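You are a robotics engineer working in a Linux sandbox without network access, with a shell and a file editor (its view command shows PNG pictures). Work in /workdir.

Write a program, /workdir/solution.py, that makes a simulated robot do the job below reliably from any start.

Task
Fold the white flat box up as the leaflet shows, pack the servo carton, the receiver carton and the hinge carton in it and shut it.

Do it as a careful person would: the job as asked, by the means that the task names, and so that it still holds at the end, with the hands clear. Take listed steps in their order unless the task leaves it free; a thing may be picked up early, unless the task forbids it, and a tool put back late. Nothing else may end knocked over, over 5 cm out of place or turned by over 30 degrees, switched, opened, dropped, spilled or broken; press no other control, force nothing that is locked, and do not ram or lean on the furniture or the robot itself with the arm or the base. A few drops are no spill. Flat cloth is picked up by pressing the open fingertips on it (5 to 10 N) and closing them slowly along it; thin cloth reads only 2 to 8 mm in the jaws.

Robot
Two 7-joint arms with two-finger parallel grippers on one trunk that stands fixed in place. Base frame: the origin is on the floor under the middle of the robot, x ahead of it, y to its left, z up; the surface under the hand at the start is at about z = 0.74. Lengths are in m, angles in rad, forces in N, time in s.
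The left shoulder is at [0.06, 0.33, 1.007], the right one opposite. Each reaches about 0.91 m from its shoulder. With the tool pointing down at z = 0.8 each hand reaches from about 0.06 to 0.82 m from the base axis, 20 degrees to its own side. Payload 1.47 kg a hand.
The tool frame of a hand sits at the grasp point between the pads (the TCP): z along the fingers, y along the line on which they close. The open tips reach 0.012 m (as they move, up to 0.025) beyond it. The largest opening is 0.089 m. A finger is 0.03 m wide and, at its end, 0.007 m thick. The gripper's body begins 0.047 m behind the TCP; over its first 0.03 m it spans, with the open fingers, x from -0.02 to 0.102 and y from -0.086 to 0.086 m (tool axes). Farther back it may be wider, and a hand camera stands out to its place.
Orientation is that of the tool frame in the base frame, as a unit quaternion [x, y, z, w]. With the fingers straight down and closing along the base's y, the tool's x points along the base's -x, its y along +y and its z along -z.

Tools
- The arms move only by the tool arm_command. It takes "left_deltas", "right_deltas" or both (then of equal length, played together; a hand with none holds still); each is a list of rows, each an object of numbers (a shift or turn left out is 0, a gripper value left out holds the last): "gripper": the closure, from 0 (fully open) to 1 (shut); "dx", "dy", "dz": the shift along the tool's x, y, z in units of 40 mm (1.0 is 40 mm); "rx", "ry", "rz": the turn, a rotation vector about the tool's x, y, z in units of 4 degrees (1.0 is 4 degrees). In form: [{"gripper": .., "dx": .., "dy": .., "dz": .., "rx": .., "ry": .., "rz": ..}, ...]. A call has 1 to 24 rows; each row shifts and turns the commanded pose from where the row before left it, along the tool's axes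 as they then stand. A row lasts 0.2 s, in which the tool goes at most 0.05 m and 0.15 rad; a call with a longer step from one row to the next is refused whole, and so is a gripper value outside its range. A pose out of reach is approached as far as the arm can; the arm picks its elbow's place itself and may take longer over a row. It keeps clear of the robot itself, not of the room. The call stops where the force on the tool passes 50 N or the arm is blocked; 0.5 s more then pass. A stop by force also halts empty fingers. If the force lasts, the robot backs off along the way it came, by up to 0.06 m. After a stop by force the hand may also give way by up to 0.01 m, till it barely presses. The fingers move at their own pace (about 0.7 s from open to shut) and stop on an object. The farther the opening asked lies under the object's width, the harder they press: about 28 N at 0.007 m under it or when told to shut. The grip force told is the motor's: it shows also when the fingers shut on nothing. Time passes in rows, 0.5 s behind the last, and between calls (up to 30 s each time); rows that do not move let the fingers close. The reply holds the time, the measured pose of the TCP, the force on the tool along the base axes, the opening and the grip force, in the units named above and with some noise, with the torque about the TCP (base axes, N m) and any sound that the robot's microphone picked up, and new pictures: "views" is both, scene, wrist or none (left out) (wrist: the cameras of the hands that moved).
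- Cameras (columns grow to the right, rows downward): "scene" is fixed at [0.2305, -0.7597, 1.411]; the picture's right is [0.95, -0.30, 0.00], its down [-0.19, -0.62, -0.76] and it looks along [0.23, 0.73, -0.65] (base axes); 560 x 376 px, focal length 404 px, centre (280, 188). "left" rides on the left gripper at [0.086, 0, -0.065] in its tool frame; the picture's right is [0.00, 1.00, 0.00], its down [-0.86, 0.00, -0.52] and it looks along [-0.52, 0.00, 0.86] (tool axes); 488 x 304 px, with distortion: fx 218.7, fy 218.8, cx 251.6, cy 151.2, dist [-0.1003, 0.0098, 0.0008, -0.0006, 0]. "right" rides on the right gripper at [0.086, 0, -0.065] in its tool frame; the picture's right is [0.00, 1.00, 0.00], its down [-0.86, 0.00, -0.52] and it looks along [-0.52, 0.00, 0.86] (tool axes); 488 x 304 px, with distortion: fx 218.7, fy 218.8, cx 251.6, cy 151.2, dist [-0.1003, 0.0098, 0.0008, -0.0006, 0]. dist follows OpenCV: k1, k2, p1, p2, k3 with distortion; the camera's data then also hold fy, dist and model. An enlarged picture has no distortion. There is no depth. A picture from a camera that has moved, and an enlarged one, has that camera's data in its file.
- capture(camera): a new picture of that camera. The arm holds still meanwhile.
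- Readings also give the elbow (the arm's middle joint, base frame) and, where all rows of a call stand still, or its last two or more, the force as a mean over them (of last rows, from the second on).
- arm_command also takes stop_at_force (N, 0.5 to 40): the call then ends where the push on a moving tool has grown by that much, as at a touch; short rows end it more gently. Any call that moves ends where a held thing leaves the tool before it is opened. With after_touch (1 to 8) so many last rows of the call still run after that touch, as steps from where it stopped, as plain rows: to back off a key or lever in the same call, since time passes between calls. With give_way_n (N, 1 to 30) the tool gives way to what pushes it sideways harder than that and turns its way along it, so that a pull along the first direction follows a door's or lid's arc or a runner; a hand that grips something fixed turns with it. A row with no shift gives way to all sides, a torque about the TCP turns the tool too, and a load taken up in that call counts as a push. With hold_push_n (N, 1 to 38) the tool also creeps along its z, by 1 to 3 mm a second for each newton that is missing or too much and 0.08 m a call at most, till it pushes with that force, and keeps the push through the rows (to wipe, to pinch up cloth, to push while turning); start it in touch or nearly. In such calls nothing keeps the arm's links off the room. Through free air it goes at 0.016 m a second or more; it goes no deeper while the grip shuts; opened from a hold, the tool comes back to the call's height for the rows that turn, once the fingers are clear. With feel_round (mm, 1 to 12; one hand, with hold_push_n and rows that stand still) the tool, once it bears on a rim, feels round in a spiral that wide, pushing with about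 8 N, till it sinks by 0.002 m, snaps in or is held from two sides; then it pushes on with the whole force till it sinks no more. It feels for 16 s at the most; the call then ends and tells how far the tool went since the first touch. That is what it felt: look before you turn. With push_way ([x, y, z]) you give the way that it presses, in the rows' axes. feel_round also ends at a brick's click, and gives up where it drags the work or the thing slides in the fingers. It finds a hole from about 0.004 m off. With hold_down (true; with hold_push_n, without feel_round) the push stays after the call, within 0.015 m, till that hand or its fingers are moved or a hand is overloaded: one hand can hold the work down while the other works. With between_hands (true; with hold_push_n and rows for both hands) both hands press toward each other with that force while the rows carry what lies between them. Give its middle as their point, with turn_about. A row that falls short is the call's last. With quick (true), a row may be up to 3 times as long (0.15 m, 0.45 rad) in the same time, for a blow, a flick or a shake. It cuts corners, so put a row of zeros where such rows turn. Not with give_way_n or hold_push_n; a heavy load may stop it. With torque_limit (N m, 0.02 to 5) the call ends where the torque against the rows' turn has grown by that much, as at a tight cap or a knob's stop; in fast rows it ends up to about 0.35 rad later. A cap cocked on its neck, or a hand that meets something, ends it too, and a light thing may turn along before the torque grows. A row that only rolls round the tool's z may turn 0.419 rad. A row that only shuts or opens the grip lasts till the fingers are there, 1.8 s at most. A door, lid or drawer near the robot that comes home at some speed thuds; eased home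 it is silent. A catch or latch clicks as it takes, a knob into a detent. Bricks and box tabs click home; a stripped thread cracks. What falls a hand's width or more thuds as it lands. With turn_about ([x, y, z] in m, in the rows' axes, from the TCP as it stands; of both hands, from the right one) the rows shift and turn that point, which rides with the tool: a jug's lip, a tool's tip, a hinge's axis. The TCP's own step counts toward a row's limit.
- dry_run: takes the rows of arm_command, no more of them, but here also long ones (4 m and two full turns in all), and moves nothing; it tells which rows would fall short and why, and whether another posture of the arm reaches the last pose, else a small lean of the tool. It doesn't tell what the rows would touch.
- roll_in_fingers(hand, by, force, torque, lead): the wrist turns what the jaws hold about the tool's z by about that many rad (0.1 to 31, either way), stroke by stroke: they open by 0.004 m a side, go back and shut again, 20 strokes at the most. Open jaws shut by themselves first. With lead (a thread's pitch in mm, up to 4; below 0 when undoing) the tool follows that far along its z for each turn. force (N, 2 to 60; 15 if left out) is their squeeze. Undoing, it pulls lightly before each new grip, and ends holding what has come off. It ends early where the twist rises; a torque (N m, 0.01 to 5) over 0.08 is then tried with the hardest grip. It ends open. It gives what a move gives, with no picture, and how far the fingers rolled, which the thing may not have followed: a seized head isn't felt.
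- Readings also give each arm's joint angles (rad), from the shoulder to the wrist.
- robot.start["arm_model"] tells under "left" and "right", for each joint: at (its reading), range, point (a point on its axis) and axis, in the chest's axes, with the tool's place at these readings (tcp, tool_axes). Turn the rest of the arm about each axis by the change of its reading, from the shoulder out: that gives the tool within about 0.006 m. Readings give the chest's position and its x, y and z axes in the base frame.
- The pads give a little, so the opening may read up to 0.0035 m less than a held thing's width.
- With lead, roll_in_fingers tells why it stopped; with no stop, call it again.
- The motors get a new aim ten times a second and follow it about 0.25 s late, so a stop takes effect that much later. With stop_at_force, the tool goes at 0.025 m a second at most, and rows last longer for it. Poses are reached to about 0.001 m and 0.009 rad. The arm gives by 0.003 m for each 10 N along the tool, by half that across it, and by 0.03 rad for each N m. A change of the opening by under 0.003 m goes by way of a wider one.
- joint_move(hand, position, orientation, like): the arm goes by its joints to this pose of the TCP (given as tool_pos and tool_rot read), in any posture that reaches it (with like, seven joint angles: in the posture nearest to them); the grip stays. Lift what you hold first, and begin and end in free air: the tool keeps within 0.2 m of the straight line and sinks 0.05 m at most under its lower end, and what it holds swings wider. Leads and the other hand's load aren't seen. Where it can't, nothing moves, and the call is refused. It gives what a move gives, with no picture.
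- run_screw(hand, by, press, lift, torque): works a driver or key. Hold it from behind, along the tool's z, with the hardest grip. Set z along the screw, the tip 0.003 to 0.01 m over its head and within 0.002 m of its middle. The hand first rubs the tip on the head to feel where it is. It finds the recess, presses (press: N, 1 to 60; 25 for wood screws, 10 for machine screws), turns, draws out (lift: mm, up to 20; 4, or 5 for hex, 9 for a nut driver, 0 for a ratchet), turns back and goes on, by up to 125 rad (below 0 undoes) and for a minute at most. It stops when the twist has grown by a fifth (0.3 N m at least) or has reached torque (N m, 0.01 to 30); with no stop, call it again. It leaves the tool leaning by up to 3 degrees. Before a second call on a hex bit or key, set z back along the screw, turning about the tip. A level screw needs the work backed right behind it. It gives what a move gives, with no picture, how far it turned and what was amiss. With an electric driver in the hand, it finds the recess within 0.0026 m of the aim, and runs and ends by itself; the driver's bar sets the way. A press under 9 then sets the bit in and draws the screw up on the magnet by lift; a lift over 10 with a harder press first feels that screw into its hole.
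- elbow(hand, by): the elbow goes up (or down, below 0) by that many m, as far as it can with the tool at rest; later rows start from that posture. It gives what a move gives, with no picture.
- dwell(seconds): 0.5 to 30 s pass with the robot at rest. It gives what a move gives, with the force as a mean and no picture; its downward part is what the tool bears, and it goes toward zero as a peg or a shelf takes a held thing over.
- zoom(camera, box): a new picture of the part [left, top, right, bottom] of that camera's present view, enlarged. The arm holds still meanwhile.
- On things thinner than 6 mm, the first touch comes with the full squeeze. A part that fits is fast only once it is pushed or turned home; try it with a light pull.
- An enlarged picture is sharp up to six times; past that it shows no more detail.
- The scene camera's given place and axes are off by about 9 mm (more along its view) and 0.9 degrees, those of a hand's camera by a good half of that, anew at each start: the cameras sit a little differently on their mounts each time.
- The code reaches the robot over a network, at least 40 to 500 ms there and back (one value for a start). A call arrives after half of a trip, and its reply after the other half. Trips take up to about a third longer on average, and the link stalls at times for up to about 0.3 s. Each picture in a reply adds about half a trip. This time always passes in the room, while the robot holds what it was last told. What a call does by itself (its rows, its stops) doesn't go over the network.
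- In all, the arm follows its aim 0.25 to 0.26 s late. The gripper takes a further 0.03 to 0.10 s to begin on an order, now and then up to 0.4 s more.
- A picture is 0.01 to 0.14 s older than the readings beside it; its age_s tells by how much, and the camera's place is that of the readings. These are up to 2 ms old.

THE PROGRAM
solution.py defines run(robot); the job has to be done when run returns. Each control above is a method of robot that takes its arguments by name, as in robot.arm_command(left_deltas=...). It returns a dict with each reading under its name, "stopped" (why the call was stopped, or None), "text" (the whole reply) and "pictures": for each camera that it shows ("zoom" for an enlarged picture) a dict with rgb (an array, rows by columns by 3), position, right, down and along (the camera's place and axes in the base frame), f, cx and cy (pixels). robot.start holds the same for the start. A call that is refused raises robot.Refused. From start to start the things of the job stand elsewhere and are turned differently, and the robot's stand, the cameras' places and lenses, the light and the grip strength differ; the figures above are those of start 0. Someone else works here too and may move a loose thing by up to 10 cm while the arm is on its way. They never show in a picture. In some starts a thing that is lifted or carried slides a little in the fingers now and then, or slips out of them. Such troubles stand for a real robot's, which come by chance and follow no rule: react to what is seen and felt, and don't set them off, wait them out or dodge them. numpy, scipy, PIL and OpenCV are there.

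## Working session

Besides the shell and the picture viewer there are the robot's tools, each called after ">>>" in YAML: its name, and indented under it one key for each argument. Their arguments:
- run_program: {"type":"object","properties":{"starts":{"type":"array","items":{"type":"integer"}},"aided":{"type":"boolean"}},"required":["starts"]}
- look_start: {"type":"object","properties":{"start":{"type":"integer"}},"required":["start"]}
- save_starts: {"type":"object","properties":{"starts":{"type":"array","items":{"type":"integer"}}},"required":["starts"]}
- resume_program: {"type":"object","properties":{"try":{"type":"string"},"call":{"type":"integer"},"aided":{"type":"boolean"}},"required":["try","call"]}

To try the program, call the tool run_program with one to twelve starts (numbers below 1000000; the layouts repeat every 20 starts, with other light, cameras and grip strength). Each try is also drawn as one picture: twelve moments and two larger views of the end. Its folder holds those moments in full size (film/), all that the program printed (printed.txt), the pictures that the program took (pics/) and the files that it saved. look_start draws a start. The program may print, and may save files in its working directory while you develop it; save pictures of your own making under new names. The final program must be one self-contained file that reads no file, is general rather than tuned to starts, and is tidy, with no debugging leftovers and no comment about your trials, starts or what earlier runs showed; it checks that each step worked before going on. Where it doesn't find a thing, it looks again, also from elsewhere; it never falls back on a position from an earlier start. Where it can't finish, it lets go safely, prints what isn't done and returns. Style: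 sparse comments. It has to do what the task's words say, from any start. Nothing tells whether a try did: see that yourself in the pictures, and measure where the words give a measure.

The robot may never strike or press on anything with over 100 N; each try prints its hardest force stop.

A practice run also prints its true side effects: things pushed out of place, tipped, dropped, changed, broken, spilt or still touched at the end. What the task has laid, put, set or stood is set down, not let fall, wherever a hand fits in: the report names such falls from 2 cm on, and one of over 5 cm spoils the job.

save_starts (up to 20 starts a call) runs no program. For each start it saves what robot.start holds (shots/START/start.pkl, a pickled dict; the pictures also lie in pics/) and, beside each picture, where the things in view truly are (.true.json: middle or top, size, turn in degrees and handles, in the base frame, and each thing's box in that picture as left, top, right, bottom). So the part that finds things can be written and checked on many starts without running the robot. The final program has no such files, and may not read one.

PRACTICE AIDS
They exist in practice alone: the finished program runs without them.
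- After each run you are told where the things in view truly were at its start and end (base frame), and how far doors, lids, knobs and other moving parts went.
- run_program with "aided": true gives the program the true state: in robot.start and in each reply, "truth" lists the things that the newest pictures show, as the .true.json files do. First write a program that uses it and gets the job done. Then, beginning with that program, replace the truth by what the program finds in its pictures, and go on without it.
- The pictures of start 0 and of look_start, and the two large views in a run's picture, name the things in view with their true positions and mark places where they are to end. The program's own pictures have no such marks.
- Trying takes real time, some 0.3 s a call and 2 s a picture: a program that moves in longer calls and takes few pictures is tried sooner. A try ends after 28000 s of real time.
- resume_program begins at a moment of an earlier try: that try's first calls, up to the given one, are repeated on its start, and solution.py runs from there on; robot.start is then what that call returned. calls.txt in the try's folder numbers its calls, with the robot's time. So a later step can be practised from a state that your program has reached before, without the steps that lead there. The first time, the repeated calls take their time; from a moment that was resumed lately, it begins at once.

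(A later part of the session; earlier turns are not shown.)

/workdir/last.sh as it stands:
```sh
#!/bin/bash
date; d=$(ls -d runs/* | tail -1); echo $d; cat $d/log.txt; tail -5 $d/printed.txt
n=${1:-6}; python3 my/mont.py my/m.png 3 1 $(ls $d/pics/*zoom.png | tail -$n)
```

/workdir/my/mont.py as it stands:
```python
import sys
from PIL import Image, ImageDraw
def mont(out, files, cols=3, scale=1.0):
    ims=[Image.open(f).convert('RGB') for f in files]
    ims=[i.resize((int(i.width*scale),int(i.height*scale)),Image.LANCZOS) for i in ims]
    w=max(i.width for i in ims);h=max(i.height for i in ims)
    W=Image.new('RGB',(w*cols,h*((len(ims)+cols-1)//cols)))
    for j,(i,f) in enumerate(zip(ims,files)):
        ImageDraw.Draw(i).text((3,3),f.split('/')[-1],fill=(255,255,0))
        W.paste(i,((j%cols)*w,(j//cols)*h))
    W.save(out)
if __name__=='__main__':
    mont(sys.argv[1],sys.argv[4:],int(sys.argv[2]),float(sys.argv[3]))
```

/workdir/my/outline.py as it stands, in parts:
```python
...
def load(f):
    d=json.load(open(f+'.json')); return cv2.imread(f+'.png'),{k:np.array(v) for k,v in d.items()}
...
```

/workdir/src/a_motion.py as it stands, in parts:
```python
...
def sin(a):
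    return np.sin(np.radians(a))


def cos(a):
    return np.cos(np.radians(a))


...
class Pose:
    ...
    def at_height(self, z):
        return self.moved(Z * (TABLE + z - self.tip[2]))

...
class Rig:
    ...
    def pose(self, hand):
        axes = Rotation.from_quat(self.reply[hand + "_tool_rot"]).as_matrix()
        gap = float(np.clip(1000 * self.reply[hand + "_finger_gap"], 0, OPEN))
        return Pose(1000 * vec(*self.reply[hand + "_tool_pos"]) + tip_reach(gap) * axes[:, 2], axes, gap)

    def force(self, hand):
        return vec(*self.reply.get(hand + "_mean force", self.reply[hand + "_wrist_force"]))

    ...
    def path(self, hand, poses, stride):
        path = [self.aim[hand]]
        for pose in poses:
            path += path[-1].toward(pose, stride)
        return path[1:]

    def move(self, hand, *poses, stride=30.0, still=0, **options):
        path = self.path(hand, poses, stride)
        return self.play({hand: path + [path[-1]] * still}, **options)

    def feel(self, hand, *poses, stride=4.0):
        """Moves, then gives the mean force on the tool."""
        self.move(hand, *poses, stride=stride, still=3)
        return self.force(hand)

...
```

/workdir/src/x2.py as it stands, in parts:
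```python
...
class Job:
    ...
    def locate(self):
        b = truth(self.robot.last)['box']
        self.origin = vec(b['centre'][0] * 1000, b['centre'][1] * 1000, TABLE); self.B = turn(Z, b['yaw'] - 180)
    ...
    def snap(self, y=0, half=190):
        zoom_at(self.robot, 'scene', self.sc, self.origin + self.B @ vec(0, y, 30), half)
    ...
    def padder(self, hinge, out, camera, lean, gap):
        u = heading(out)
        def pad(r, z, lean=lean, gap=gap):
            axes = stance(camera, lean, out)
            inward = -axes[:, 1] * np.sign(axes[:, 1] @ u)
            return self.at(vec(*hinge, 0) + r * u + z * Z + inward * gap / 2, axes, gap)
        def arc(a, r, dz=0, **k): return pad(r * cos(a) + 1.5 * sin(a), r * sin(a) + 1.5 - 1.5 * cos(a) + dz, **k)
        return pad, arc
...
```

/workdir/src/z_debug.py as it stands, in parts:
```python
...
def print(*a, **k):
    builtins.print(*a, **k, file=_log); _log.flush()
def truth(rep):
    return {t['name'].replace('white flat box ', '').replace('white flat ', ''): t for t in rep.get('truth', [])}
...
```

```bash
cd /workdir; grep -il "click" runs/*/log.txt runs/*/printed.txt runs/*/calls.txt; grep -h "NOTE" runs/02[2-6]*/log.txt | cut -c1-220; grep -c "'click' in l" runs/02*/solution.py; tail -32 runs/022_start3/log.txt | cut -c1-200; cat runs/024_start3/log.txt | cut -c1-200
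```

```text
   NOTE 87 ['stopped in row 5 (left hand): the held thing left the tool; the commanded pose is now the measured one']
runs/020_start3/solution.py:0
runs/021_start3/solution.py:0
runs/022_start3/solution.py:0
runs/023_start3/solution.py:0
runs/024_start3/solution.py:0
runs/025_start3/solution.py:0
runs/026_start3/solution.py:0
runs/027_start3/solution.py:1
runs/028_start3/solution.py:1
[47] ear back l tip [ 75.4 118.1   9.8] gap 0.0 F [ 0.2  0.2 -0.4] lbe=77 lfe=77 ls=76 rbe=79 rfe=-26 rs=88 box [0.497, -0.048, 0.741] -2.0 tilt 0
[49] ear 40 l tip [-82.1 120.9  10.3] gap 0.0 F [-0.7  1.1 -0.4] lbe=77 lfe=77 ls=76 rbe=79 rfe=38 rs=91 box [0.497, -0.047, 0.741] -2.0 tilt 0
[50] ear over l tip [-60.5  51.8  11. ] gap 0.0 F [ 0.4 -0.1  2.2] lbe=77 lfe=77 ls=76 rbe=79 rfe=150 rs=91 box [0.497, -0.047, 0.741] -2.0 tilt 0
[51] ear back l tip [-75.9 119.5  10.4] gap 0.0 F [-0.4  0.4 -0.1] lbe=77 lfe=77 ls=76 rbe=79 rfe=80 rs=85 box [0.497, -0.047, 0.741] -2.0 tilt 0
[56] down l tip [ -0.7 178.9   3.5] gap 40.3 F [-1.2  0.2  3.8] lbe=77 lfe=77 ls=76 rbe=79 rfe=80 rs=85 box [0.497, -0.047, 0.741] -2.0 tilt 0
[57] pushed l tip [  1.2 169.8   3.3] gap 42.6 F [-2.  13.6  6. ] lbe=77 lfe=77 ls=76 rbe=79 rfe=80 rs=85 box [0.498, -0.048, 0.741] -2.0 tilt 0
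[58] lifted l tip [  1.9 149.6  42.3] gap 42.7 F [-1.8 14.6 10.7] iw=36 lbe=77 lfe=77 ls=76 rbe=79 rfe=80 rs=85 wt=12 box [0.498, -0.05, 0.741] -2.0 tilt 0
[59] released l tip [  0.3 178.3  10.4] gap 40.1 F [ 0.7 -0.3  0.8] iw=14 lbe=77 lfe=77 ls=76 rbe=79 rfe=80 rs=85 box [0.498, -0.05, 0.741] -2.0 tilt 0
[60] 75 l tip [  1.4 132.9  42.1] gap 40.8 F [0.3 4.  1.5] fw=7 iw=53 lbe=77 lfe=77 ls=76 rbe=79 rfe=80 rs=85 wt=14 box [0.498, -0.05, 0.741] -2.0 tilt 0
[61] over l tip [ 1.1 99.7 39.3] gap 40.8 F [0.8 4.1 0.7] fw=9 iw=109 lbe=77 lfe=77 ls=76 rbe=79 rfe=80 rs=85 wt=13 box [0.498, -0.05, 0.741] -2.0 tilt 0
[63] back l tip [  0.  141.2  40. ] gap 40.0 F [ 0.8 -0.1  0.9] fw=1 iw=64 lbe=77 lfe=77 ls=76 rbe=79 rfe=80 rs=85 wt=2 box [0.498, -0.05, 0.741] -2.0 tilt 0
[66] end  fw=1 iw=62 lbe=77 lfe=77 ls=76 rbe=79 rfe=80 rs=85 wt=1 box [0.498, -0.05, 0.741] -2.0 tilt 0
[0.014, 0.244, 0.443, 2.142, 0.038, 0.723, 0.38] [-0.4, 0.25, 0.803, 2.304, 0.557, 0.524, 1.511]
[71] hold r tip [ -0.1 -29.8   9. ] gap 74.3 F [-3.2 -0.6 27.1] fw=1 iw=62 lbe=77 lfe=77 ls=76 rbe=79 rfe=80 rs=85 wt=1 box [0.498, -0.05, 0.741] -2.0 tilt 0
[74] grip l tip [ -0.6 147.8  25.9] gap 2.8 F [-2.4 -1.1  0.5] fw=1 iw=71 lbe=77 lfe=77 ls=76 rbe=79 rfe=80 rs=85 wt=2 box [0.499, -0.05, 0.741] -2.0 tilt 0
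[75] carried l tip [ -0.1 107.6  78.1] gap 2.9 F [-1.7  0.  -5.8] bw=1 fw=59 iw=41 lbe=77 lfe=80 ls=76 rbe=79 rfe=84 rs=83 box [0.499, -0.05, 0.742] -2.0 tilt 1
[76] eased l tip [ -0.2 129.2  59.2] gap 2.6 F [-1.7 -2.7 -2.4] fw=34 iw=60 lbe=77 lfe=77 ls=76 rbe=79 rfe=80 rs=83 box [0.499, -0.05, 0.741] -2.0 tilt 0
[77] open l tip [ -0.2 131.3  57. ] gap 88.6 F [-0.1 -0.  -0.1] fw=28 iw=60 lbe=77 lfe=77 ls=76 rbe=79 rfe=80 rs=83 box [0.499, -0.05, 0.741] -2.0 tilt 0
[78] behind l tip [ -0.3 119.8  40.3] gap 88.6 F [ 0.  -0.3 -0.1] fw=28 iw=60 lbe=77 lfe=77 ls=76 rbe=79 rfe=80 rs=83 box [0.499, -0.05, 0.741] -2.0 tilt 0
[79] 60 l tip [ 0.2 76.2 75.3] gap 88.6 F [-0.9  2.  -1.8] fw=60 iw=60 lbe=77 lfe=80 ls=76 rbe=79 rfe=83 rs=81 box [0.499, -0.05, 0.741] -2.0 tilt 0
[80] 87 l tip [ 0.5 58.4 85.9] gap 88.6 F [-1.2  2.4 -1.6] fw=84 iw=60 lbe=77 lfe=88 ls=76 rbe=79 rfe=88 rs=81 box [0.499, -0.05, 0.741] -2.0 tilt 0
[82] closed in l tip [ 0.1 72.5 67.7] gap 44.6 F [0.4 2.  1.2] fw=84 iw=60 lbe=77 lfe=88 ls=76 rbe=79 rfe=88 rs=81 wt=1 box [0.499, -0.05, 0.741] -2.0 tilt 0
[83] lean 20 l tip [-0.7 64.2 60.4] gap 44.6 F [-1.6  0.8  2.9] fw=88 iw=80 lbe=77 lfe=92 ls=76 rbe=79 rfe=89 rs=81 wt=4 box [0.499, -0.05, 0.741] -2.0 tilt 0
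[84] lean 0 l tip [ 0.1 58.  59.9] gap 45.8 F [-3.8 -2.  13.6] fw=92 iw=86 lbe=77 lfe=100 ls=78 rbe=79 rfe=103 rs=81 wt=4 box [0.499, -0.05, 0.741] -2.0 tilt 0
[85] roll 30 l tip [ 0.3 58.7 55.5] gap 44.9 F [-7.7  1.7 24.3] fw=92 iw=90 lbe=77 lfe=100 ls=80 rbe=79 rfe=102 rs=81 wt=5 box [0.499, -0.05, 0.741] -2.0 tilt 0
[86] roll 45 l tip [ 0.8 60.8 52.5] gap 40.8 F [-10.7   2.5  32.8] fw=92 iw=98 lbe=77 lfe=98 ls=81 rbe=79 rfe=99 rs=82 wt=4 box [0.499, -0.05, 0.741] -2.0 tilt 0
   NOTE 87 ['stopped in row 5 (left hand): the held thing left the tool; the commanded pose is now the measured one']
[87] roll 60 l tip [ 1.9 68.2 33. ] gap 30.6 F [-6.8 -1.3 26.1] fw=90 iw=120 lbe=77 lfe=90 ls=84 rbe=79 rfe=90 rs=85 wt=16 box [0.5, -0.05, 0.741] -2.0 tilt 0
[89] 22 l tip [ 3.2 71.4 27.8] gap 23.9 F [-5.7  4.2 18.9] fw=90 iw=124 lbe=77 lfe=90 ls=86 rbe=79 rfe=90 rs=86 wt=26 box [0.5, -0.05, 0.741] -2.0 tilt 0
[90] 14 l tip [ 3.3 74.2 23.8] gap 18.8 F [ 1.  -1.6  7.2] fw=90 iw=125 lbe=77 lfe=90 ls=87 rbe=79 rfe=90 rs=87 wt=37 box [0.5, -0.05, 0.741] -2.0 tilt 0
[91] squeeze l tip [ 3.1 78.1 21.4] gap 11.2 F [ 1.5 -0.6  5.3] fw=90 iw=124 lbe=77 lfe=90 ls=87 rbe=79 rfe=90 rs=87 wt=52 box [0.5, -0.049, 0.741] -2.0 tilt 0
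[92] 20 l tip [ 0.3 77.2 19.3] gap 20.4 F [ 1.2 -2.2  1.7] fw=90 iw=120 lbe=77 lfe=90 ls=88 rbe=79 rfe=90 rs=88 wt=45 box [0.5, -0.048, 0.741] -2.0 tilt 0
[3] lean l tip [39.  79.9 34.2] gap 17.6 F [-2.5  2.2  5.2] fw=90 iw=123 lbe=77 lfe=90 ls=88 rbe=79 rs=88 wt=44 box [0.517, -0.044, 0.741] -7.0 tilt 0
[4] close l tip [39.8 81.5 32.1] gap 12.9 F [-3.3  5.  10.4] fw=90 iw=122 lbe=77 lfe=90 ls=88 rbe=79 rs=88 wt=53 box [0.517, -0.044, 0.741] -7.0 tilt 0
[5] z 24 l tip [40.3 81.7 31.3] gap 12.9 F [-4.5  6.4 14.8] fw=90 iw=121 lbe=77 lfe=90 ls=88 rbe=79 rs=88 wt=55 box [0.517, -0.044, 0.741] -7.0 tilt 0
[6] z 20 l tip [41.1 81.6 28. ] gap 12.9 F [-3.9  6.3 15.2] fw=90 iw=121 lbe=77 lfe=90 ls=88 rbe=79 rs=88 wt=56 box [0.517, -0.044, 0.741] -7.0 tilt 0
[7] z 16 l tip [42.2 81.5 23.9] gap 12.9 F [-2.5  6.6 14.8] fw=90 iw=120 lbe=77 lfe=90 ls=88 rbe=79 rs=88 wt=58 box [0.517, -0.044, 0.741] -7.0 tilt 0
[8] z 12 l tip [42.6 81.6 21.1] gap 12.6 F [-2.6  5.9 18.1] fw=90 iw=120 lbe=77 lfe=90 ls=88 rbe=79 rs=88 wt=60 box [0.517, -0.044, 0.741] -7.0 tilt 0
[9] z 8 l tip [42.6 81.6 20.3] gap 12.6 F [-4.7  7.  25. ] fw=90 iw=119 lbe=77 lfe=90 ls=88 rbe=79 rs=88 wt=61 box [0.517, -0.044, 0.741] -7.0 tilt 0
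[10] z 4 l tip [42.6 81.4 19.5] gap 13.4 F [-6.6  8.2 31.6] fw=90 iw=116 lbe=77 lfe=90 ls=88 rbe=79 rs=88 wt=64 box [0.518, -0.044, 0.741] -7.0 tilt 0
[11] z 0 l tip [42.5 81.4 17.5] gap 13.3 F [-8.6  8.7 37. ] fw=90 iw=102 lbe=77 lfe=90 ls=89 rbe=79 rs=89 wt=78 box [0.518, -0.044, 0.741] -7.0 tilt 0
[13] 20 l tip [40.  79.5 29.8] gap 19.8 F [ 0.1 -0.2  0.1] fw=90 iw=97 lbe=77 lfe=90 ls=89 rbe=79 rs=89 wt=82 box [0.517, -0.044, 0.741] -7.0 tilt 0
[14] 50 l tip [40.5 79.6 30. ] gap 49.9 F [-0.1  0.2  0.1] fw=90 iw=97 lbe=77 lfe=90 ls=89 rbe=79 rs=89 wt=82 box [0.517, -0.044, 0.741] -7.0 tilt 0
[16] end  fw=90 iw=97 lbe=77 lfe=90 ls=89 rbe=79 rs=89 wt=82 box [0.517, -0.044, 0.741] -7.0 tilt 0
```

```bash
cd /workdir; cat > src/r9.py <<'E'
def run(robot):
    j = Job(robot); rig = j.rig; H = 'right'
    j.snap(-230, 120)
    def lg(tag):
        p = rig.pose(H); T = truth(j.robot.last); b = T['box']
        lean = np.degrees(np.arcsin((j.B.T @ p.axes)[:2, 2]))
        print(tag, j.B.T @ (p.tip - j.origin), f'gap {p.gap:.1f} lean', lean, 'F', j.B.T @ rig.force(H), 'M', np.array(rig.reply['right_moment']) * 100, 'FL', j.B.T @ rig.force('left'), 'wing', T['right lid wing']['now'], b['centre'][:2])
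    print(rig.reply['right_joint angles'])
    for lean, z0, push in ((8, 1.5, 16), (3, 1.5, 16), (8, 0, 16)):
        j.locate()
        pad, arc = j.padder((-92.6, -195), 180, -90, lean, 40)
        rig.move(H, rig.aim[H].at_height(30), pad(56, 30), pad(54, 6)); rig.feel(H, pad(52, -1)); lg('down')
        rig.feel(H, pad(45, -1), pad(41, -0.5), pad(45 - push, z0), stride=3); lg('pushed')
        for dz in (1.5, 3, 4.5, 7, 10):
            rig.feel(H, pad(45 - push - dz * .2, z0 + dz), stride=1.5); lg(f'  +{dz}')
        rig.move(H, pad(56, 8))
E
cat src/a_motion.py src/z_debug.py src/x2.py src/r9.py > solution.py
```

```text
(no output)
```

>>> resume_program:
  try: "028_start3"
  call: 125
  aided: true

```text
start 3: the program crashed; ended at 339 s after 23 calls; force stops 1, the hardest at 64 N; side effects: parcel lid is still touched; picture: runs/029_start3/film.png
truly, at the start (base frame, m): white flat box middle [0.496, -0.049, 0.741], turned 178.0 degrees; servo carton middle [0.454, 0.197, 0.75], turned -156.0 degrees; white flat box inside top [0.496, -0.051, 0.743], turned 178.0 degrees; receiver carton middle [0.362, 0.263, 0.749], turned -24.0 degrees; hinge carton middle [0.672, 0.241, 0.749], turned -6.0 degrees; aileron servo middle [0.427, 0.355, 0.756], turned -82.0 degrees; wing rib middle [0.583, 0.332, 0.761], turned -90.0 degrees; wing rib middle [0.587, 0.304, 0.761], turned -90.0 degrees; wing rib middle [0.591, 0.36, 0.761], turned -90.0 degrees; wing rib middle [0.585, 0.388, 0.761], turned -90.0 degrees; wing rib middle [0.59, 0.416, 0.761], turned -90.0 degrees; white flat box right side middle [0.373, -0.045, 0.741], turned to 0.0 degrees (shut 90.0, open 0.0); root brace middle [0.447, 0.465, 0.752], turned -90.0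 degrees; wing rib middle [0.582, 0.444, 0.761], turned -90.0 degrees; white flat box back wall middle [0.493, -0.158, 0.741], turned to -0.0 degrees (shut 90.0, open 0.0); servo mount middle [0.391, 0.465, 0.755], turned -90.0 degrees
truly, at the end (base frame, m): white flat box middle [0.523, -0.042, 0.741], turned 176.0 degrees; servo carton middle [0.454, 0.197, 0.75], turned -156.0 degrees; white flat box right lid wing middle [0.395, -0.247, 0.742], turned to 0.6 degrees (shut 90.0, open 0.0); white flat box lid middle [0.507, -0.252, 0.741], turned to 0.0 degrees (shut 90.0, open 0.0); white flat box back wall middle [0.515, -0.15, 0.741], turned to -0.0 degrees (shut 90.0, open 0.0); white flat box right back ear middle [0.449, -0.12, 0.768], turned to 79.1 degrees (shut 90.0, open 0.0); white flat box left back ear middle [0.585, -0.131, 0.768], turned to 76.6 degrees (shut 90.0, open 0.0); white flat box left lid wing middle [0.619, -0.264, 0.742], turned to 0.3 degrees (shut 90.0, open 0.0); white flat box lid flap middle [0.5, -0.35, 0.742], turned to 0.0 degrees (shut 90.0, open 0.0); white flat box right side middle [0.426, -0.034, 0.768], turned to 89.2 degrees (shut 90.0, open 0.0); white flat box left side middle [0.62, -0.049, 0.768], turned to 89.2 degrees (shut 90.0, open 0.0); white flat box inner wall middle [0.529, 0.033, 0.769], turned to 91.2 degrees (shut 90.0, open 0.0); white flat box wall top middle [0.529, 0.037, 0.795], turned to 88.0 degrees (shut 90.0, open 0.0); white flat box front wall middle [0.529, 0.04, 0.768], turned to 89.5 degrees (shut 90.0, open 0.0); leaflet middle [0.829, -0.026, 0.873], turned -100.0 degrees
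truly, parts that move: white flat box right side turns from 90 (shut) to 0 (open) degrees: 0 at the start, 0 to 89.2 on the way, 89.2 at the end; white flat box back wall turns from 90 (shut) to 0 (open) degrees: -0 at the start, -0.2 to -0 on the way, -0 at the end; white flat box wall top turns from 90 (shut) to 0 (open) degrees: 88.1 at the start, 88 to 88.1 on the way, 88 at the end; white flat box inner wall turns from 90 (shut) to 0 (open) degrees: 91.1 at the start, 91.1 to 91.2 on the way, 91.2 at the end; white flat box front wall turns from 90 (shut) to 0 (open) degrees: 89.5 at the start, 89.5 to 89.5 on the way, 89.5 at the end; white flat box right front ear turns from 90 (shut) to 0 (open) degrees: 89.6 at the start, 89.6 to 89.6 on the way, 89.6 at the end; white flat box left side turns from 90 (shut) to 0 (open) degrees: 89.2 at the start, 89.2 to 89.2 on the way, 89.2 at the end; white flat box right back ear turns from 90 (shut) to 0 (open) degrees: 79.2 at the start, 79.1 to 79.2 on the way, 79.1 at the end
Traceback (most recent call last):
  File "solution.py", line 296, in run
    rig.feel(H, pad(45, -1), pad(41, -0.5), pad(45 - push, z0), stride=3); lg('pushed')
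    ~~~~~~~~^^^^^^^^^^^^^^^^^^^^^^^^^^^^^^^^^^^^^^^^^^^^^^^^^^^^^^^^^^^^^
  File "solution.py", line 188, in _feel2
    F = _feel(self, hand, *a, **k)
  File "solution.py", line 144, in feel
    self.move(hand, *poses, stride=stride, still=3)
    ~~~~~~~~~^^^^^^^^^^^^^^^^^^^^^^^^^^^^^^^^^^^^^^
  File "solution.py", line 140, in move
    return self.play({hand: path + [path[-1]] * still}, **options)
           ~~~~~~~~~^^^^^^^^^^^^^^^^^^^^^^^^^^^^^^^^^^^^^^^^^^^^^^
  File "solution.py", line 120, in play
    self.reply = self.robot.arm_command(**rows, **options)
                 ~~~~~~~~~~~~~~~~~~~~~~^^^^^^^^^^^^^^^^^^^
  File "solution.py", line 177, in call
    if STRICT and any('limit' in l or 'out of reach' in l for l in ex): raise Failed(ex[0][:80])
                                                                        ^^^^^^^^^^^^^^^^^^^^^^^^
<run_path>.Failed: stopped in row 4 (right hand): the force on the tool passed its limit at 64 N (t
```

```bash
cd /workdir; ./last.sh 1
```

```text
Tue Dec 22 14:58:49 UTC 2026
runs/029_start3
[-0.468, -0.546, 0.492, 2.742, 0.318, 0.923, 1.463]
down [-124.3 -195.     3.4] gap 40.1 lean [ 7.8 -0.2] F [-4.3 -2.8 11.5] M [ 7. 40.  8.] FL [-3.3  2.7 22.4] wing 0.2 [0.513, -0.042]
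pushed [-108.  -193.2    2.9] gap 44.6 lean [ 6.3 -0.2] F [-18.6  -1.5  17.1] M [11. 92. -3.] FL [ 1.6  0.4 19.2] wing 0.0 [0.517, -0.042]
  +1.5 [-105.6 -195.1    4.5] gap 42.1 lean [ 7.5 -0. ] F [-8.2  2.2 -0.1] M [11. 18. -6.] FL [ 4.1 -1.2 18.5] wing 1.2 [0.519, -0.043]
  +3 [-105.4 -194.9    5.7] gap 42.1 lean [ 7.6 -0.1] F [-8.7  1.5 -0.5] M [ 9. 21. -5.] FL [ 4.  -1.2 18. ] wing 2.9 [0.519, -0.043]
  +4.5 [-105.4 -194.7    6.7] gap 42.1 lean [ 7.5 -0. ] F [-9.1  1.3 -0.5] M [ 6. 17. -5.] FL [ 3.5 -1.  18.4] wing 4.3 [0.519, -0.043]
  +7 [-105.  -194.9    9.2] gap 42.1 lean [ 7.5 -0. ] F [-9.5  1.9 -0.8] M [10. 18. -3.] FL [ 3.3 -0.9 18.2] wing 7.7 [0.519, -0.043]
  +10 [-104.4 -195.1   11.9] gap 42.1 lean [ 7.5 -0. ] F [-8.6  1.7 -1.7] M [ 9. 19. -3.] FL [ 3.6 -1.2 18.3] wing 11.0 [0.519, -0.043]
down [-123.9 -195.     1.6] gap 40.2 lean [ 3.1 -0.2] F [-0.9 -0.5  2.5] M [-5. -3.  1.] FL [ 3.1 -0.5 18.4] wing 0.1 [0.519, -0.043]
pushed [-110.4 -194.9    1.2] gap 43.8 lean [ 1.6 -0.2] F [-16.6  -1.   10. ] M [ 3. 45.  5.] FL [ 6.2 -1.4 16.6] wing 0.0 [0.521, -0.042]
  +1.5 [-108.4 -195.5    1.8] gap 41.8 lean [ 2.  -0.1] F [-12.   -0.1   1.5] M [ 2. 23.  2.] FL [ 5.8 -0.7 16.9] wing 1.0 [0.522, -0.042]
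   NOTE 16 ['stopped in row 3 (right hand): the held thing left the tool; the commanded pose is now the measured one']
  +3 [-108.6 -195.5    2.6] gap 40.1 lean [ 1.9 -0.1] F [-0.9 -0.7  0.5] M [0. 0. 3.] FL [0.5 0.2 1.5] wing 1.8 [0.522, -0.042]
  +4.5 [ -99.5 -195.1    7.3] gap 40.1 lean [ 3.1 -0.2] F [ 0.1 -0.   0.1] M [ 0. -2. -2.] FL [0.3 0.4 2.9] wing 0.6 [0.523, -0.041]
  +7 [ -99.8 -195.2    9.1] gap 40.1 lean [ 3.1 -0.2] F [-0.3 -0.1  0.1] M [-3.  2.  2.] FL [0.5 0.2 3.2] wing 0.6 [0.523, -0.041]
  +10 [ -98.7 -194.7   12. ] gap 39.7 lean [ 3.1 -0.2] F [ 0.2 -0.2 -0.2] M [2. 0. 0.] FL [0.5 0.4 3. ] wing 0.6 [0.523, -0.041]
down [-123.6 -195.6    3.1] gap 41.9 lean [ 6.9 -0.3] F [-8.9 -6.4 24.4] M [-3. 83. 15.] FL [1.  0.5 3.5] wing 0.6 [0.523, -0.041]
   NOTE 23 ['stopped in row 4 (right hand): the force on the tool passed its limit at 64 N (the readings are from after the stop); the commanded pose is now the measured one']
                 ~~~~~~~~~~~~~~~~~~~~~~^^^^^^^^^^^^^^^^^^^
  File "solution.py", line 177, in call
    if STRICT and any('limit' in l or 'out of reach' in l for l in ex): raise Failed(ex[0][:80])
                                                                        ^^^^^^^^^^^^^^^^^^^^^^^^
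<run_path>.Failed: stopped in row 4 (right hand): the force on the tool passed its limit at 64 N (t
```

```bash
cd /workdir
ls runs/*/stiff.pkl; python3 - <<'E'
import pickle,pprint
s=pickle.load(open('shots/3/start.pkl','rb'))
print(s.keys())
m=s['arm_model']
print(m.keys()); pprint.pprint(m['right'],width=200)
E
```

```text
runs/015_start3/stiff.pkl
runs/016_start3/stiff.pkl
runs/017_start3/stiff.pkl
runs/018_start3/stiff.pkl
runs/019_start3/stiff.pkl
runs/020_start3/stiff.pkl
runs/021_start3/stiff.pkl
runs/022_start3/stiff.pkl
runs/023_start3/stiff.pkl
runs/024_start3/stiff.pkl
runs/025_start3/stiff.pkl
runs/026_start3/stiff.pkl
runs/027_start3/stiff.pkl
runs/028_start3/stiff.pkl
runs/029_start3/stiff.pkl
dict_keys(['stopped', 'text', 'time_s', 'left_tool_pos', 'left_tool_rot', 'left_wrist_force', 'left_moment', 'left_finger_gap', 'left_gripper_force', 'left_joint angles', 'left_elbow', 'right_tool_pos', 'right_tool_rot', 'right_wrist_force', 'right_moment', 'right_finger_gap', 'right_gripper_force', 'right_joint angles', 'right_elbow', 'chest position', 'chest axes', 'pictures', 'arm_model'])
dict_keys(['left', 'right'])
{'at': [0.52238, 0.03491, 0.08988, 1.84987, -0.00332, 1.25699, -2.52881],
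 'axis': [[0.0, 0.0, 1.0], [-0.4989, 0.8667, 0.0], [0.0302, 0.0174, 0.9994], [-0.5746, 0.8184, 0.0031], [0.7779, 0.5474, -0.3087], [-0.5755, 0.8178, -0.0001], [0.0001, 0.0, -1.0]],
 'point': [[0.06, -0.33, 0.0], [0.06, -0.33, 0.0], [0.0689, -0.3249, 0.2928], [0.1118, -0.2947, 0.291], [0.3979, -0.0937, 0.259], [0.3979, -0.0937, 0.259], [0.4601, -0.05, 0.162]],
 'range': [[-3.05433, 3.05433], [-2.02458, 2.05949], [-3.05433, 3.05433], [-0.05236, 3.15905], [-3.05433, 3.05433], [-1.65806, 3.10669], [-3.05433, 3.05433]],
 'slides': [False, False, False, False, False, False, False],
 'tcp': [0.4601, -0.05, 0.0122],
 'tool_axes': [[-1.0, -0.0005, -0.0001], [-0.0005, 1.0, 0.0], [0.0001, 0.0, -1.0]]}
```

```bash
cd /workdir; cat > my/stiff.py <<'E'
import pickle, glob, numpy as np
from scipy.spatial.transform import Rotation as R
from scipy.optimize import least_squares
np.set_printoptions(suppress=True, precision=2, linewidth=200)
s=pickle.load(open('shots/3/start.pkl','rb'))
def fk(m,q):
    Rm=np.eye(3); t=np.zeros(3); A=[];P=[]
    for a,p,q0,qq in zip(m['axis'],m['point'],m['at'],q):
        a=Rm@np.array(a); p=Rm@np.array(p)+t
        A.append(a);P.append(p)
        r=R.from_rotvec(a*(qq-q0)).as_matrix(); Rm=r@Rm; t=r@(t-p)+p
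    tcp=Rm@np.array(m['tcp'])+t
    A=np.array(A);P=np.array(P)
    return tcp, np.vstack([np.cross(A,tcp-P).T,A.T])
if __name__=='__main__':
    D=[]
    for f in sorted(glob.glob('runs/*/stiff.pkl')):
        if any(k in f for k in ('015','016','017','018','019')): continue
        d=pickle.load(open(f,'rb'))
        if '029' in f: d=d[:10]
        if '022' in f: d=d[:-5]
        for x in d:
            tcp,J=fk(s['arm_model'][x['hand']],x['q'])
            x['J']=J; x['key']=f[5:8]+x['hand'][0]; x['fk']=tcp*1000+[0,0,1007]-x['tcp']
            x['e']=np.r_[x['tcp']-x['atcp'], R.from_matrix(x['axes']@x['aaxes'].T).as_rotvec()*150]
            x['w']=np.r_[x['F'],x['M']]
            D.append(x)
    print(len(D), 'fk err', np.abs([x['fk'] for x in D]).max(0))
    keys=sorted({x['key'] for x in D})
    S=np.r_[1000,1000,1000,150,150,150]
    def res(p):
        return np.array([S*(x['J']@(p[:7]/1000*(x['J'].T@x['w'])))+p[7+6*keys.index(x['key']):][:6]-x['e'] for x in D])
    r=least_squares(lambda p:res(p).ravel(),np.zeros(7+6*len(keys)),loss='soft_l1',f_scale=.5)
    print('c mrad/Nm',r.x[:7],'k',1000/r.x[:7])
    for i,k in enumerate(keys): print(k,r.x[7+6*i:][:6])
    E=res(r.x); print('rms',E.std(0),'max',np.abs(E).max(0))
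    for x,e in list(zip(D,E))[-10:]: print(x['key'],x['F'],x['e'][:3],e[:3])
    for x in (D[-1],D[0],D[5]):
        C=x['J'][:3]@np.diag(r.x[:7])@x['J'][:3].T; print(x['hand'],x['tcp'],'C',C.ravel(),'K',np.linalg.inv(C).ravel())
E
python3 my/stiff.py
```

```text
198 fk err [1.31 1.48 1.37]
c mrad/Nm [ 0.97  1.96  1.54  0.29  6.04  5.01 21.94] k [1032.38  510.95  647.44 3409.11  165.61  199.73   45.57]
020l [-0.68  0.85  2.17  1.34  2.2  -0.65]
020r [-0.6  -0.68  0.23 -0.24  0.62 -0.08]
021l [-0.18  0.13 -0.1   0.03  0.14 -0.03]
021r [-1.05  0.01  0.72 -0.35  0.95  0.11]
022l [-0.37  0.17  1.3   0.21  0.14 -0.17]
022r [-0.66 -0.16  0.36  0.03  0.96  0.06]
023l [-0.55  0.36  0.14  1.05  1.91  0.57]
024l [-3.64  1.68  0.66  0.57  1.76 -0.74]
025l [-0.79  1.31  2.65  0.6   0.24 -0.64]
026l [-0.96  1.63  3.18  1.35  1.68 -0.7 ]
027l [-0.2   1.09 -0.19  1.41  2.32 -0.26]
027r [-0.78  0.83  0.24 -0.07  0.76 -0.52]
028l [-0.23  1.45 -0.88  1.9   2.21 -0.43]
028r [-1.31  0.78  0.35  0.13  0.58 -0.62]
029r [-0.33 -0.06  0.29  0.22 -0.09  0.04]
rms [0.97 0.77 1.43 0.52 1.02 0.42] max [4.22 3.44 5.41 3.24 6.29 2.35]
029r [-4.56 -2.26 11.51] [0.54 0.03 1.61] [-0.68 -0.69 -1.04]
029r [-18.63   0.81  17.14] [-5.19  2.53 -1.79] [-0.1  -2.23 -0.24]
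029r [-7.83  3.2  -0.07] [-3.89  0.37 -1.49] [0.33 0.74 0.07]
029r [-8.47  2.51 -0.52] [-3.99  0.61 -1.79] [-0.03  0.24  0.1 ]
029r [-8.83  2.38 -0.46] [-4.19  0.84 -2.29] [ 0.02 -0.03  0.52]
029r [-9.2   3.06 -0.81] [-4.28  0.61 -2.29] [-0.23  0.51  0.28]
029r [-8.32  2.69 -1.71] [-4.38  0.48 -2.59] [-0.08  0.51  0.55]
029r [-0.91 -0.45  2.5 ] [ 0.67 -0.03  1.55] [-0.83 -0.18 -1.1 ]
029r [-16.62   0.72  10.04] [-8.1   0.98 -1.75] [ 2.18 -0.75 -0.35]
029r [-11.92   1.18   1.49] [-6.6   0.21 -2.45] [1.26 0.18 0.31]
right [ 390.  -226.   765.5] C [ 0.42 -0.    0.21 -0.    0.39  0.01  0.21  0.01  0.14] K [  9.64   0.29 -14.66   0.29   2.58  -0.57 -14.66  -0.57  29.66]
left [498.4   4.5 769. ] C [ 0.71  0.32  0.32  0.32  0.59 -0.16  0.32 -0.16  0.57] K [ 4.35 -3.23 -3.34 -3.23  4.24  2.99 -3.34  2.99  4.47]
right [408.1 -15.3 805.5] C [ 0.45 -0.13  0.23 -0.13  0.62  0.21  0.23  0.21  0.45] K [ 4.57  2.09 -3.33  2.09  2.88 -2.41 -3.33 -2.41  5.07]
```

```bash
cd /workdir; cat > my/stiff2.py <<'E'
import pickle, glob, numpy as np, sys
sys.path.insert(0,'my')
from stiff import *
D=[]
for f in sorted(glob.glob('runs/*/stiff.pkl')):
    if not any(k in f for k in ('020','022','027','028','029','026')): continue
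    d=pickle.load(open(f,'rb'))
    if '029' in f: d=d[:10]
    if '022' in f: d=d[:-5]
    for x in d:
        tcp,J=fk(s['arm_model'][x['hand']],x['q'])
        x['J']=J; x['key']=f[5:8]+x['hand'][0]
        x['e']=x['tcp']-x['atcp']; x['rot']=R.from_matrix(x['axes']@x['aaxes'].T).as_rotvec()
        D.append(x)
keys=sorted({x['key'] for x in D})
def ball(r,F): return (r@r)*F-r*(r@F)
def feats(x,kind):
    F=x['F']; z=x['axes'][:,2]; J=x['J']; M=np.cross(z*.022,F)
    sh=np.array([60,330 if x['hand']=='left' else -330,1007])
    if kind=='joint': return [J[:3,i]*(J[:,i]@np.r_[F,M]) for i in range(6)]
    if kind=='joint+': return [J[:3,i]*(J[:,i]@np.r_[F,M]) for i in range(6)]+[z*(z@F),ball(z,F)]
    if kind=='men+': return [sum(c*J[:3,i]*(J[:,i]@np.r_[F,M]) for i,c in enumerate([.67,.67,1,1,1,1.25,1.25])),z*(z@F),ball(z,F)]
    if kind=='geo': return [ball((x['tcp']-sh)/1000,F),ball(z,F),F]
    if kind=='geo2':
        r=(x['tcp']-sh)/1000; t=np.cross([0,0,1],r)
        return [ball(r,F),ball(z,F),F,t*(t@F)]
for kind in ('joint','joint+','men+','geo','geo2'):
    A=np.array([np.c_[np.array(feats(x,kind)).T, np.kron(np.eye(len(keys))[keys.index(x['key'])],np.eye(3))] for x in D]).reshape(len(D)*3,-1)
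    b=np.array([x['e'] for x in D]).ravel()
    r=least_squares(lambda p:A@p-b,np.zeros(A.shape[1]),loss='soft_l1',f_scale=.7)
    n=A.shape[1]-3*len(keys); E=(A@r.x-b).reshape(-1,3)
    print(kind,r.x[:n],'rms',E.std(0),'max',np.abs(E).max(0))
print(keys,r.x[n:].reshape(-1,3))
free=[x for x in D if np.linalg.norm(x['F'])<1.5]
print('free',np.mean([x['e'] for x in free],0),np.std([x['e'] for x in free],0))
E
python3 my/stiff2.py
```

```text
joint [1.39 1.72 1.22 0.6  6.92 4.83] rms [0.87 0.67 1.38] max [2.76 2.07 5.24]
joint+ [0.66 0.97 1.34 1.02 6.12 1.76 0.24 0.16] rms [0.66 0.63 1.07] max [2.61 2.   5.26]
men+ [1.22 0.25 0.17] rms [0.66 0.67 1.08] max [2.49 2.09 5.36]
geo [1.67 0.2  0.12] rms [0.86 0.89 1.15] max [2.76 3.07 5.83]
geo2 [ 1.79  0.25  0.09 -0.44] rms [0.77 0.95 1.16] max [2.44 3.68 5.91]
['020l', '020r', '022l', '022r', '026l', '027l', '027r', '028l', '028r', '029r'] [[ 1.64  1.99 -0.47]
 [ 0.18 -0.51  0.08]
 [ 0.23  0.12  0.57]
 [-0.01 -0.42 -0.46]
 [ 2.94 -0.8   2.53]
 [ 2.03  1.34 -0.76]
 [-0.7   1.06 -0.04]
 [ 1.9   1.26 -1.07]
 [-1.27  0.84 -0.11]
 [-0.03 -0.88 -0.8 ]]
free [-0.65  0.48 -0.05] [0.74 0.64 0.51]
```

```bash
cd /workdir; cat >> my/stiff2.py <<'E'
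print()
rows=[]
for x in D:
    f=feats(x,'men+'); z=x['axes'][:,2]
    e=x['axes'].T@(x['e']-1.1*f[0]); F=x['axes'].T@x['F']
    if np.linalg.norm(F)>7: rows.append((F[2],x['key'],F,e))
for r in sorted(rows,key=lambda r:r[0])[::2]: print(r[1],r[2].round(1),r[3].round(1))
E
python3 my/stiff2.py | tail -36
```

```text
free [-0.65  0.48 -0.05] [0.74 0.64 0.51]

026l [  3.   -6.3 -41.6] [  0.7   0.4 -14.9]
026l [  2.9  -5.9 -34.8] [  0.6   0.2 -12.4]
026l [  3.1  -5.8 -31.8] [  0.6  -0.  -10.6]
022l [ -7.5  -1.3 -24.4] [-2.2  1.4 -8.4]
022r [-12.1   3.1 -24.2] [-3.1 -0.1 -6.9]
022l [ -8.7  -2.8 -23.9] [-1.7 -0.1 -7.6]
027l [ -6.9  -4.7 -22.9] [-2.6  0.2 -7.2]
028r [  1.9  14.2 -19.8] [-2.3  3.7 -1.4]
022r [  3.8   7.3 -17.9] [ 0.6  0.4 -4.8]
022l [ -5.4  -1.8 -16.7] [-1.3  0.2 -5. ]
022r [-10.5   1.5 -16.2] [-3.  -0.1 -4.5]
026l [  0.8  -2.7 -14.7] [ 1.   0.  -5.6]
022l [ -3.7   2.1 -13.6] [-1.2  2.  -4.9]
027r [  1.8  10.6 -13.3] [-2.7  2.3 -1.4]
027l [ -6.1  -1.3 -12.4] [-1.8  1.7 -4.4]
022l [ -1.7 -13.2 -12.4] [-1.2 -4.3 -3.5]
020r [  1.9  -3.9 -12.1] [ 0.4 -0.7 -3.4]
028l [ -4.7  -1.3 -11.9] [-2.   1.  -3.2]
027l [ -5.5  -0.4 -10.5] [-1.8  0.9 -3.3]
020r [ 1.9  5.  -9.7] [ 1.   0.5 -2.9]
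020r [ 0.5 -2.9 -8.4] [ 0.9  0.3 -1.4]
022r [ 2.3 11.  -7.9] [ 0.2  3.2 -1.9]
022l [ -2.  -12.8  -7.7] [-0.4 -4.3 -1.9]
022r [ 0.9 10.2 -6.7] [ 0.2  2.5 -1.5]
022r [ 1.2 -9.1 -6. ] [ 0.8 -1.4 -1.9]
020r [ 0.5 -8.7 -5.5] [ 2.1 -1.9 -1.6]
028r [ 0.1 -9.6 -4.3] [-0.8 -1.8 -0.2]
027r [ -0.4 -10.6  -3.7] [-0.5 -1.9 -0.5]
020r [-0.6 -9.3 -3.1] [ 1.1 -2.2 -0.4]
028r [ 0.9  9.  -1.9] [-1.8  3.5 -0.8]
029r [-2.2  8.1 -1. ] [ 0.2  0.9 -0.2]
029r [-1.5  8.7 -0.6] [-0.4  0.7 -0.1]
029r [-1.7  8.7  0.6] [-0.2  1.   0.5]
028r [ 0.5 -3.   8.9] [ 0.8 -1.1 -3.3]
```

```bash
cd /workdir; cat > my/stiff3.py <<'E'
import sys; sys.path.insert(0,'my')
from stiff import *
for f,idx in (('029',range(0,5)),('026',range(0,7))):
    d=pickle.load(open(f'runs/{f}_start3/stiff.pkl','rb'))
    for i in idx:
        if i>=len(d): break
        x=d[i]; tcp,J=fk(s['arm_model'][x['hand']],x['q'])
        rot=R.from_matrix(x['axes']@x['aaxes'].T).as_rotvec()
        print(f,x['F'].round(1),'e',(x['tcp']-x['atcp']).round(1),'rot',(rot*1000).round(0),'M',x['M'],'tau',(J.T@np.r_[x['F'],x['M']]).round(1))
    print(x['q'],x['tcp'])
E
python3 my/stiff3.py
```

```text
029 [-4.6 -2.3 11.5] e [0.5 0.  1.6] rot [-3.  4.  1.] M [0.07, 0.4, 0.08] tau [-0.1 -1.2 -0.3 -0.2 -0.   0.3 -0.1]
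029 [-18.6   0.8  17.1] e [-5.2  2.5 -1.8] rot [ 0. 31.  6.] M [0.11, 0.92, -0.03] tau [2.3 1.5 2.2 5.1 0.1 2.9 0. ]
029 [-7.8  3.2 -0.1] e [-3.9  0.4 -1.5] rot [0. 9. 2.] M [0.11, 0.18, -0.06] tau [ 1.8  2.1  1.8  3.5 -0.   1.4  0.1]
029 [-8.5  2.5 -0.5] e [-4.   0.6 -1.8] rot [-1.  8.  2.] M [0.09, 0.21, -0.05] tau [ 1.7  2.2  1.7  4.  -0.   1.8  0.1]
029 [-8.8  2.4 -0.5] e [-4.2  0.8 -2.3] rot [0. 9. 3.] M [0.06, 0.17, -0.05] tau [ 1.7  2.2  1.7  4.2 -0.   1.9  0.1]
[-0.74, -0.054, 1.094, 2.817, -0.049, 0.236, 2.094] [ 381.6 -222.   770.2]
026 [-2.7  1.2 14.6] e [ 2.6 -0.8 10.3] rot [-8. -9. -4.] M [-0.08, 0.05, -0.01] tau [ 0.2 -7.4 -0.3 -4.3  0.1 -0.4 -0. ]
026 [-5.6  3.2 25.4] e [ 4.5 -1.7 17. ] rot [-12. -13.  -4.] M [-0.02, 0.11, -0.02] tau [  0.2 -12.6  -0.8  -6.8   0.   -0.4  -0. ]
026 [-5.9  4.2 31.6] e [ 5.5 -2.5 20.7] rot [-14. -18.  -4.] M [0.0, 0.18, -0.07] tau [ -0.1 -15.7  -1.4  -8.7  -0.1  -0.7  -0.1]
026 [-6.1  4.1 34.6] e [ 6.4 -2.9 23.6] rot [-15. -19.  -4.] M [0.0, 0.17, -0.02] tau [ -0.1 -17.3  -1.5  -9.8  -0.   -0.9  -0. ]
026 [-5.2  3.6 38. ] e [ 7.2 -3.3 26.4] rot [-18. -24.  -4.] M [0.01, 0.12, -0.03] tau [ -0.1 -19.4  -1.7 -11.6  -0.1  -1.5  -0. ]
026 [-6.9  4.6 41.4] e [ 7.8 -3.7 28.4] rot [-20. -26.  -4.] M [0.07, 0.16, -0.01] tau [ -0.1 -20.7  -1.7 -11.9  -0.1  -1.2  -0. ]
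[0.749, 0.447, -0.199, 1.915, 0.127, 0.763, 1.923] [526.1  34.2 819.7]
```

```bash
cd /workdir; sed -i '/^print()/,$d' my/stiff2.py; cat >> my/stiff2.py <<'E'
print()
def fe(x):
    F=x['F']; z=x['axes'][:,2]; J=x['J']; M=np.array(x['M']); w=np.r_[F,M]; tau=J.T@w
    return [J[:3,i]*tau[i] for i in range(6)]+[sum(J[:3,i]*np.tanh(tau[i]/1.) for i in range(6))]+[np.cross(M,z)]
A=np.array([np.c_[np.array(fe(x)).T, np.kron(np.eye(len(keys))[keys.index(x['key'])],np.eye(3))] for x in D]).reshape(len(D)*3,-1)
b=np.array([x['e'] for x in D]).ravel()
r=least_squares(lambda p:A@p-b,np.zeros(A.shape[1]),loss='soft_l1',f_scale=.7)
E=(A@r.x-b).reshape(-1,3); print(r.x[:8],E.std(0))
for i in np.argsort(-np.linalg.norm(E,axis=1))[:12]: x=D[i]; print(x['key'],x['F'].round(1),x['e'].round(1),E[i].round(1),x['tcp'].round(),x['axes'][:,2].round(2),x['axes'][:,0].round(1))
E
python3 my/stiff2.py | tail -13
```

```text
[ 1.16  1.79  1.54  0.84  6.36  3.18 -0.65  2.13] [0.85 0.65 1.37]
022r [-2.7 -1.4 26.7] [ 4.9  0.9 13.4] [-0.5  0.8 -5.3] [496. -88. 765.] [ 0.02  0.47 -0.88] [-0.  -0.9 -0.5]
022r [-3.2 -0.4 27.1] [ 4.5  2.6 13.1] [-0.9 -0.2 -5.1] [497. -88. 764.] [ 0.02  0.47 -0.89] [-0.  -0.9 -0.5]
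022l [-10.6   2.9  32.8] [ 0.3 -6.6 20.7] [ 2.3  0.3 -3.6] [501.  11. 816.] [ 0.01 -0.01 -1.  ] [ 1. -0.  0.]
022r [-1.6  1.8 19.3] [3.3 3.5 9.7] [-1.  -0.9 -3.5] [496. -88. 765.] [ 0.02  0.47 -0.89] [-0.  -0.9 -0.5]
028r [ -5.  -16.   11.6] [-0.9 -8.   4. ] [-0.3 -1.3 -3.5] [ 479. -336.  798.] [ 0.01  0.12 -0.99] [ 1.  -0.1 -0. ]
028r [ 0.4  0.2 -9.4] [-0.1  1.7  1. ] [-2.7  0.5 -2.4] [ 501. -161.  981.] [-0.05 -0.29 -0.96] [ 1.  -0.1 -0. ]
022l [-1.8 -2.7 -2.4] [-0.3 -1.9  3.1] [-2.2  0.2 -2.9] [502.  77. 824.] [ 0.    0.08 -1.  ] [ 1. -0.  0.]
022l [-1.6  0.1 -5.8] [-0.1  0.3  0.4] [-2.6  0.5 -2.5] [501.  53. 842.] [ 0.01  0.18 -0.98] [ 1. -0.  0.]
022r [-1.7  1.4 19.5] [4.  1.8 9.6] [-1.2  0.7 -3.3] [496. -88. 765.] [ 0.02  0.47 -0.88] [-0.  -0.9 -0.5]
027r [ -4.1 -15.9  10.6] [-0.6 -8.6  3.7] [ 0.  -0.6 -3.1] [ 479. -338.  798.] [ 0.01  0.11 -0.99] [ 1.  -0.1 -0. ]
022l [-7.6  2.  24.3] [-0.  -5.2 15.2] [ 2.  -0.1 -1.9] [500.   9. 819.] [ 0.01 -0.01 -1.  ] [ 1. -0.  0.]
022r [-9.7 -3.6 16.8] [-0.7  0.7  6.6] [-0.1  0.2 -2.7] [460. -82. 790.] [ 0.13 -0.   -0.99] [-0. -1. -0.]
```

```bash
cd /workdir; cat > my/layouts.py <<'E'
import json,glob,numpy as np,cv2
half=[(75,-331.5),(87,-287.5),(92.6,-287.4),(92.6,-280),(137.5,-262),(137.5,-189),(119.5,-158),(101,-142.5),(92.6,-141),(99,-137.5),(137.5,-137.5),(148,-118),(150,-78),(150,78),(148,118),(137.5,137.5),(97,137),(93,141),(90.5,191)]
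out=np.array(half+[(-x,y) for x,y in half[::-1]])/1000
def load(i):
    T={}
    for f in glob.glob(f'shots/{i}/pics/*.true.json'):
        d=json.load(open(f)); d=d if isinstance(d,list) else d.get('things',d)
        for t in d: T.setdefault(t['name'],[]); T[t['name']].append(t)
    return T
if __name__=='__main__':
    ims=[]
    for i in range(20):
        T=load(i); im=np.full((250,330,3),255,np.uint8)
        P=lambda p:(int((0.5-p[1])*260),int((0.95-p[0])*260))
        def poly(pts,c,yaw,col):
            a=np.radians(yaw); Rm=np.array([[np.cos(a),-np.sin(a)],[np.sin(a),np.cos(a)]])
            cv2.polylines(im,[np.array([P(p) for p in pts@Rm.T+c[:2]])],True,col,1)
        b=T['white flat box'][0]; poly(out,np.array(b['centre']),b['yaw']-180,(0,0,0))
        for n,ts in T.items():
            if n.startswith('white'): continue
            for t in ts:
                if 'centre' in t and 'size' in t: poly(np.array([(1,1),(1,-1),(-1,-1),(-1,1)])*np.array(t['size'][:2])/2,np.array(t['centre']),t['yaw'],(0,0,255) if 'carton' in n else (200,100,0))
        if 'aileron servo' in T:
            s=T['aileron servo'][0]['centre']; ex,ey=s[0]-.127,s[1]-.75
            cv2.polylines(im,[np.array([P((ex,.5)),P((ex,ey)),P((.95,ey))])],False,(0,150,0),1)
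        for y in(.33,-.33): cv2.circle(im,P((.06,y)),4,(0,0,0),-1); cv2.circle(im,P((.06,y)),int(.25*260),(180,180,180),1); cv2.circle(im,P((.06,y)),int(.70*260),(180,180,180),1)
        cv2.putText(im,str(i),(3,15),0,.5,(0,0,0)); ims.append(im)
    cv2.imwrite('my/m.png',np.vstack([np.hstack(ims[k:k+5]) for k in range(0,20,5)]))
E
python3 my/layouts.py
```

```text
(no output)
```

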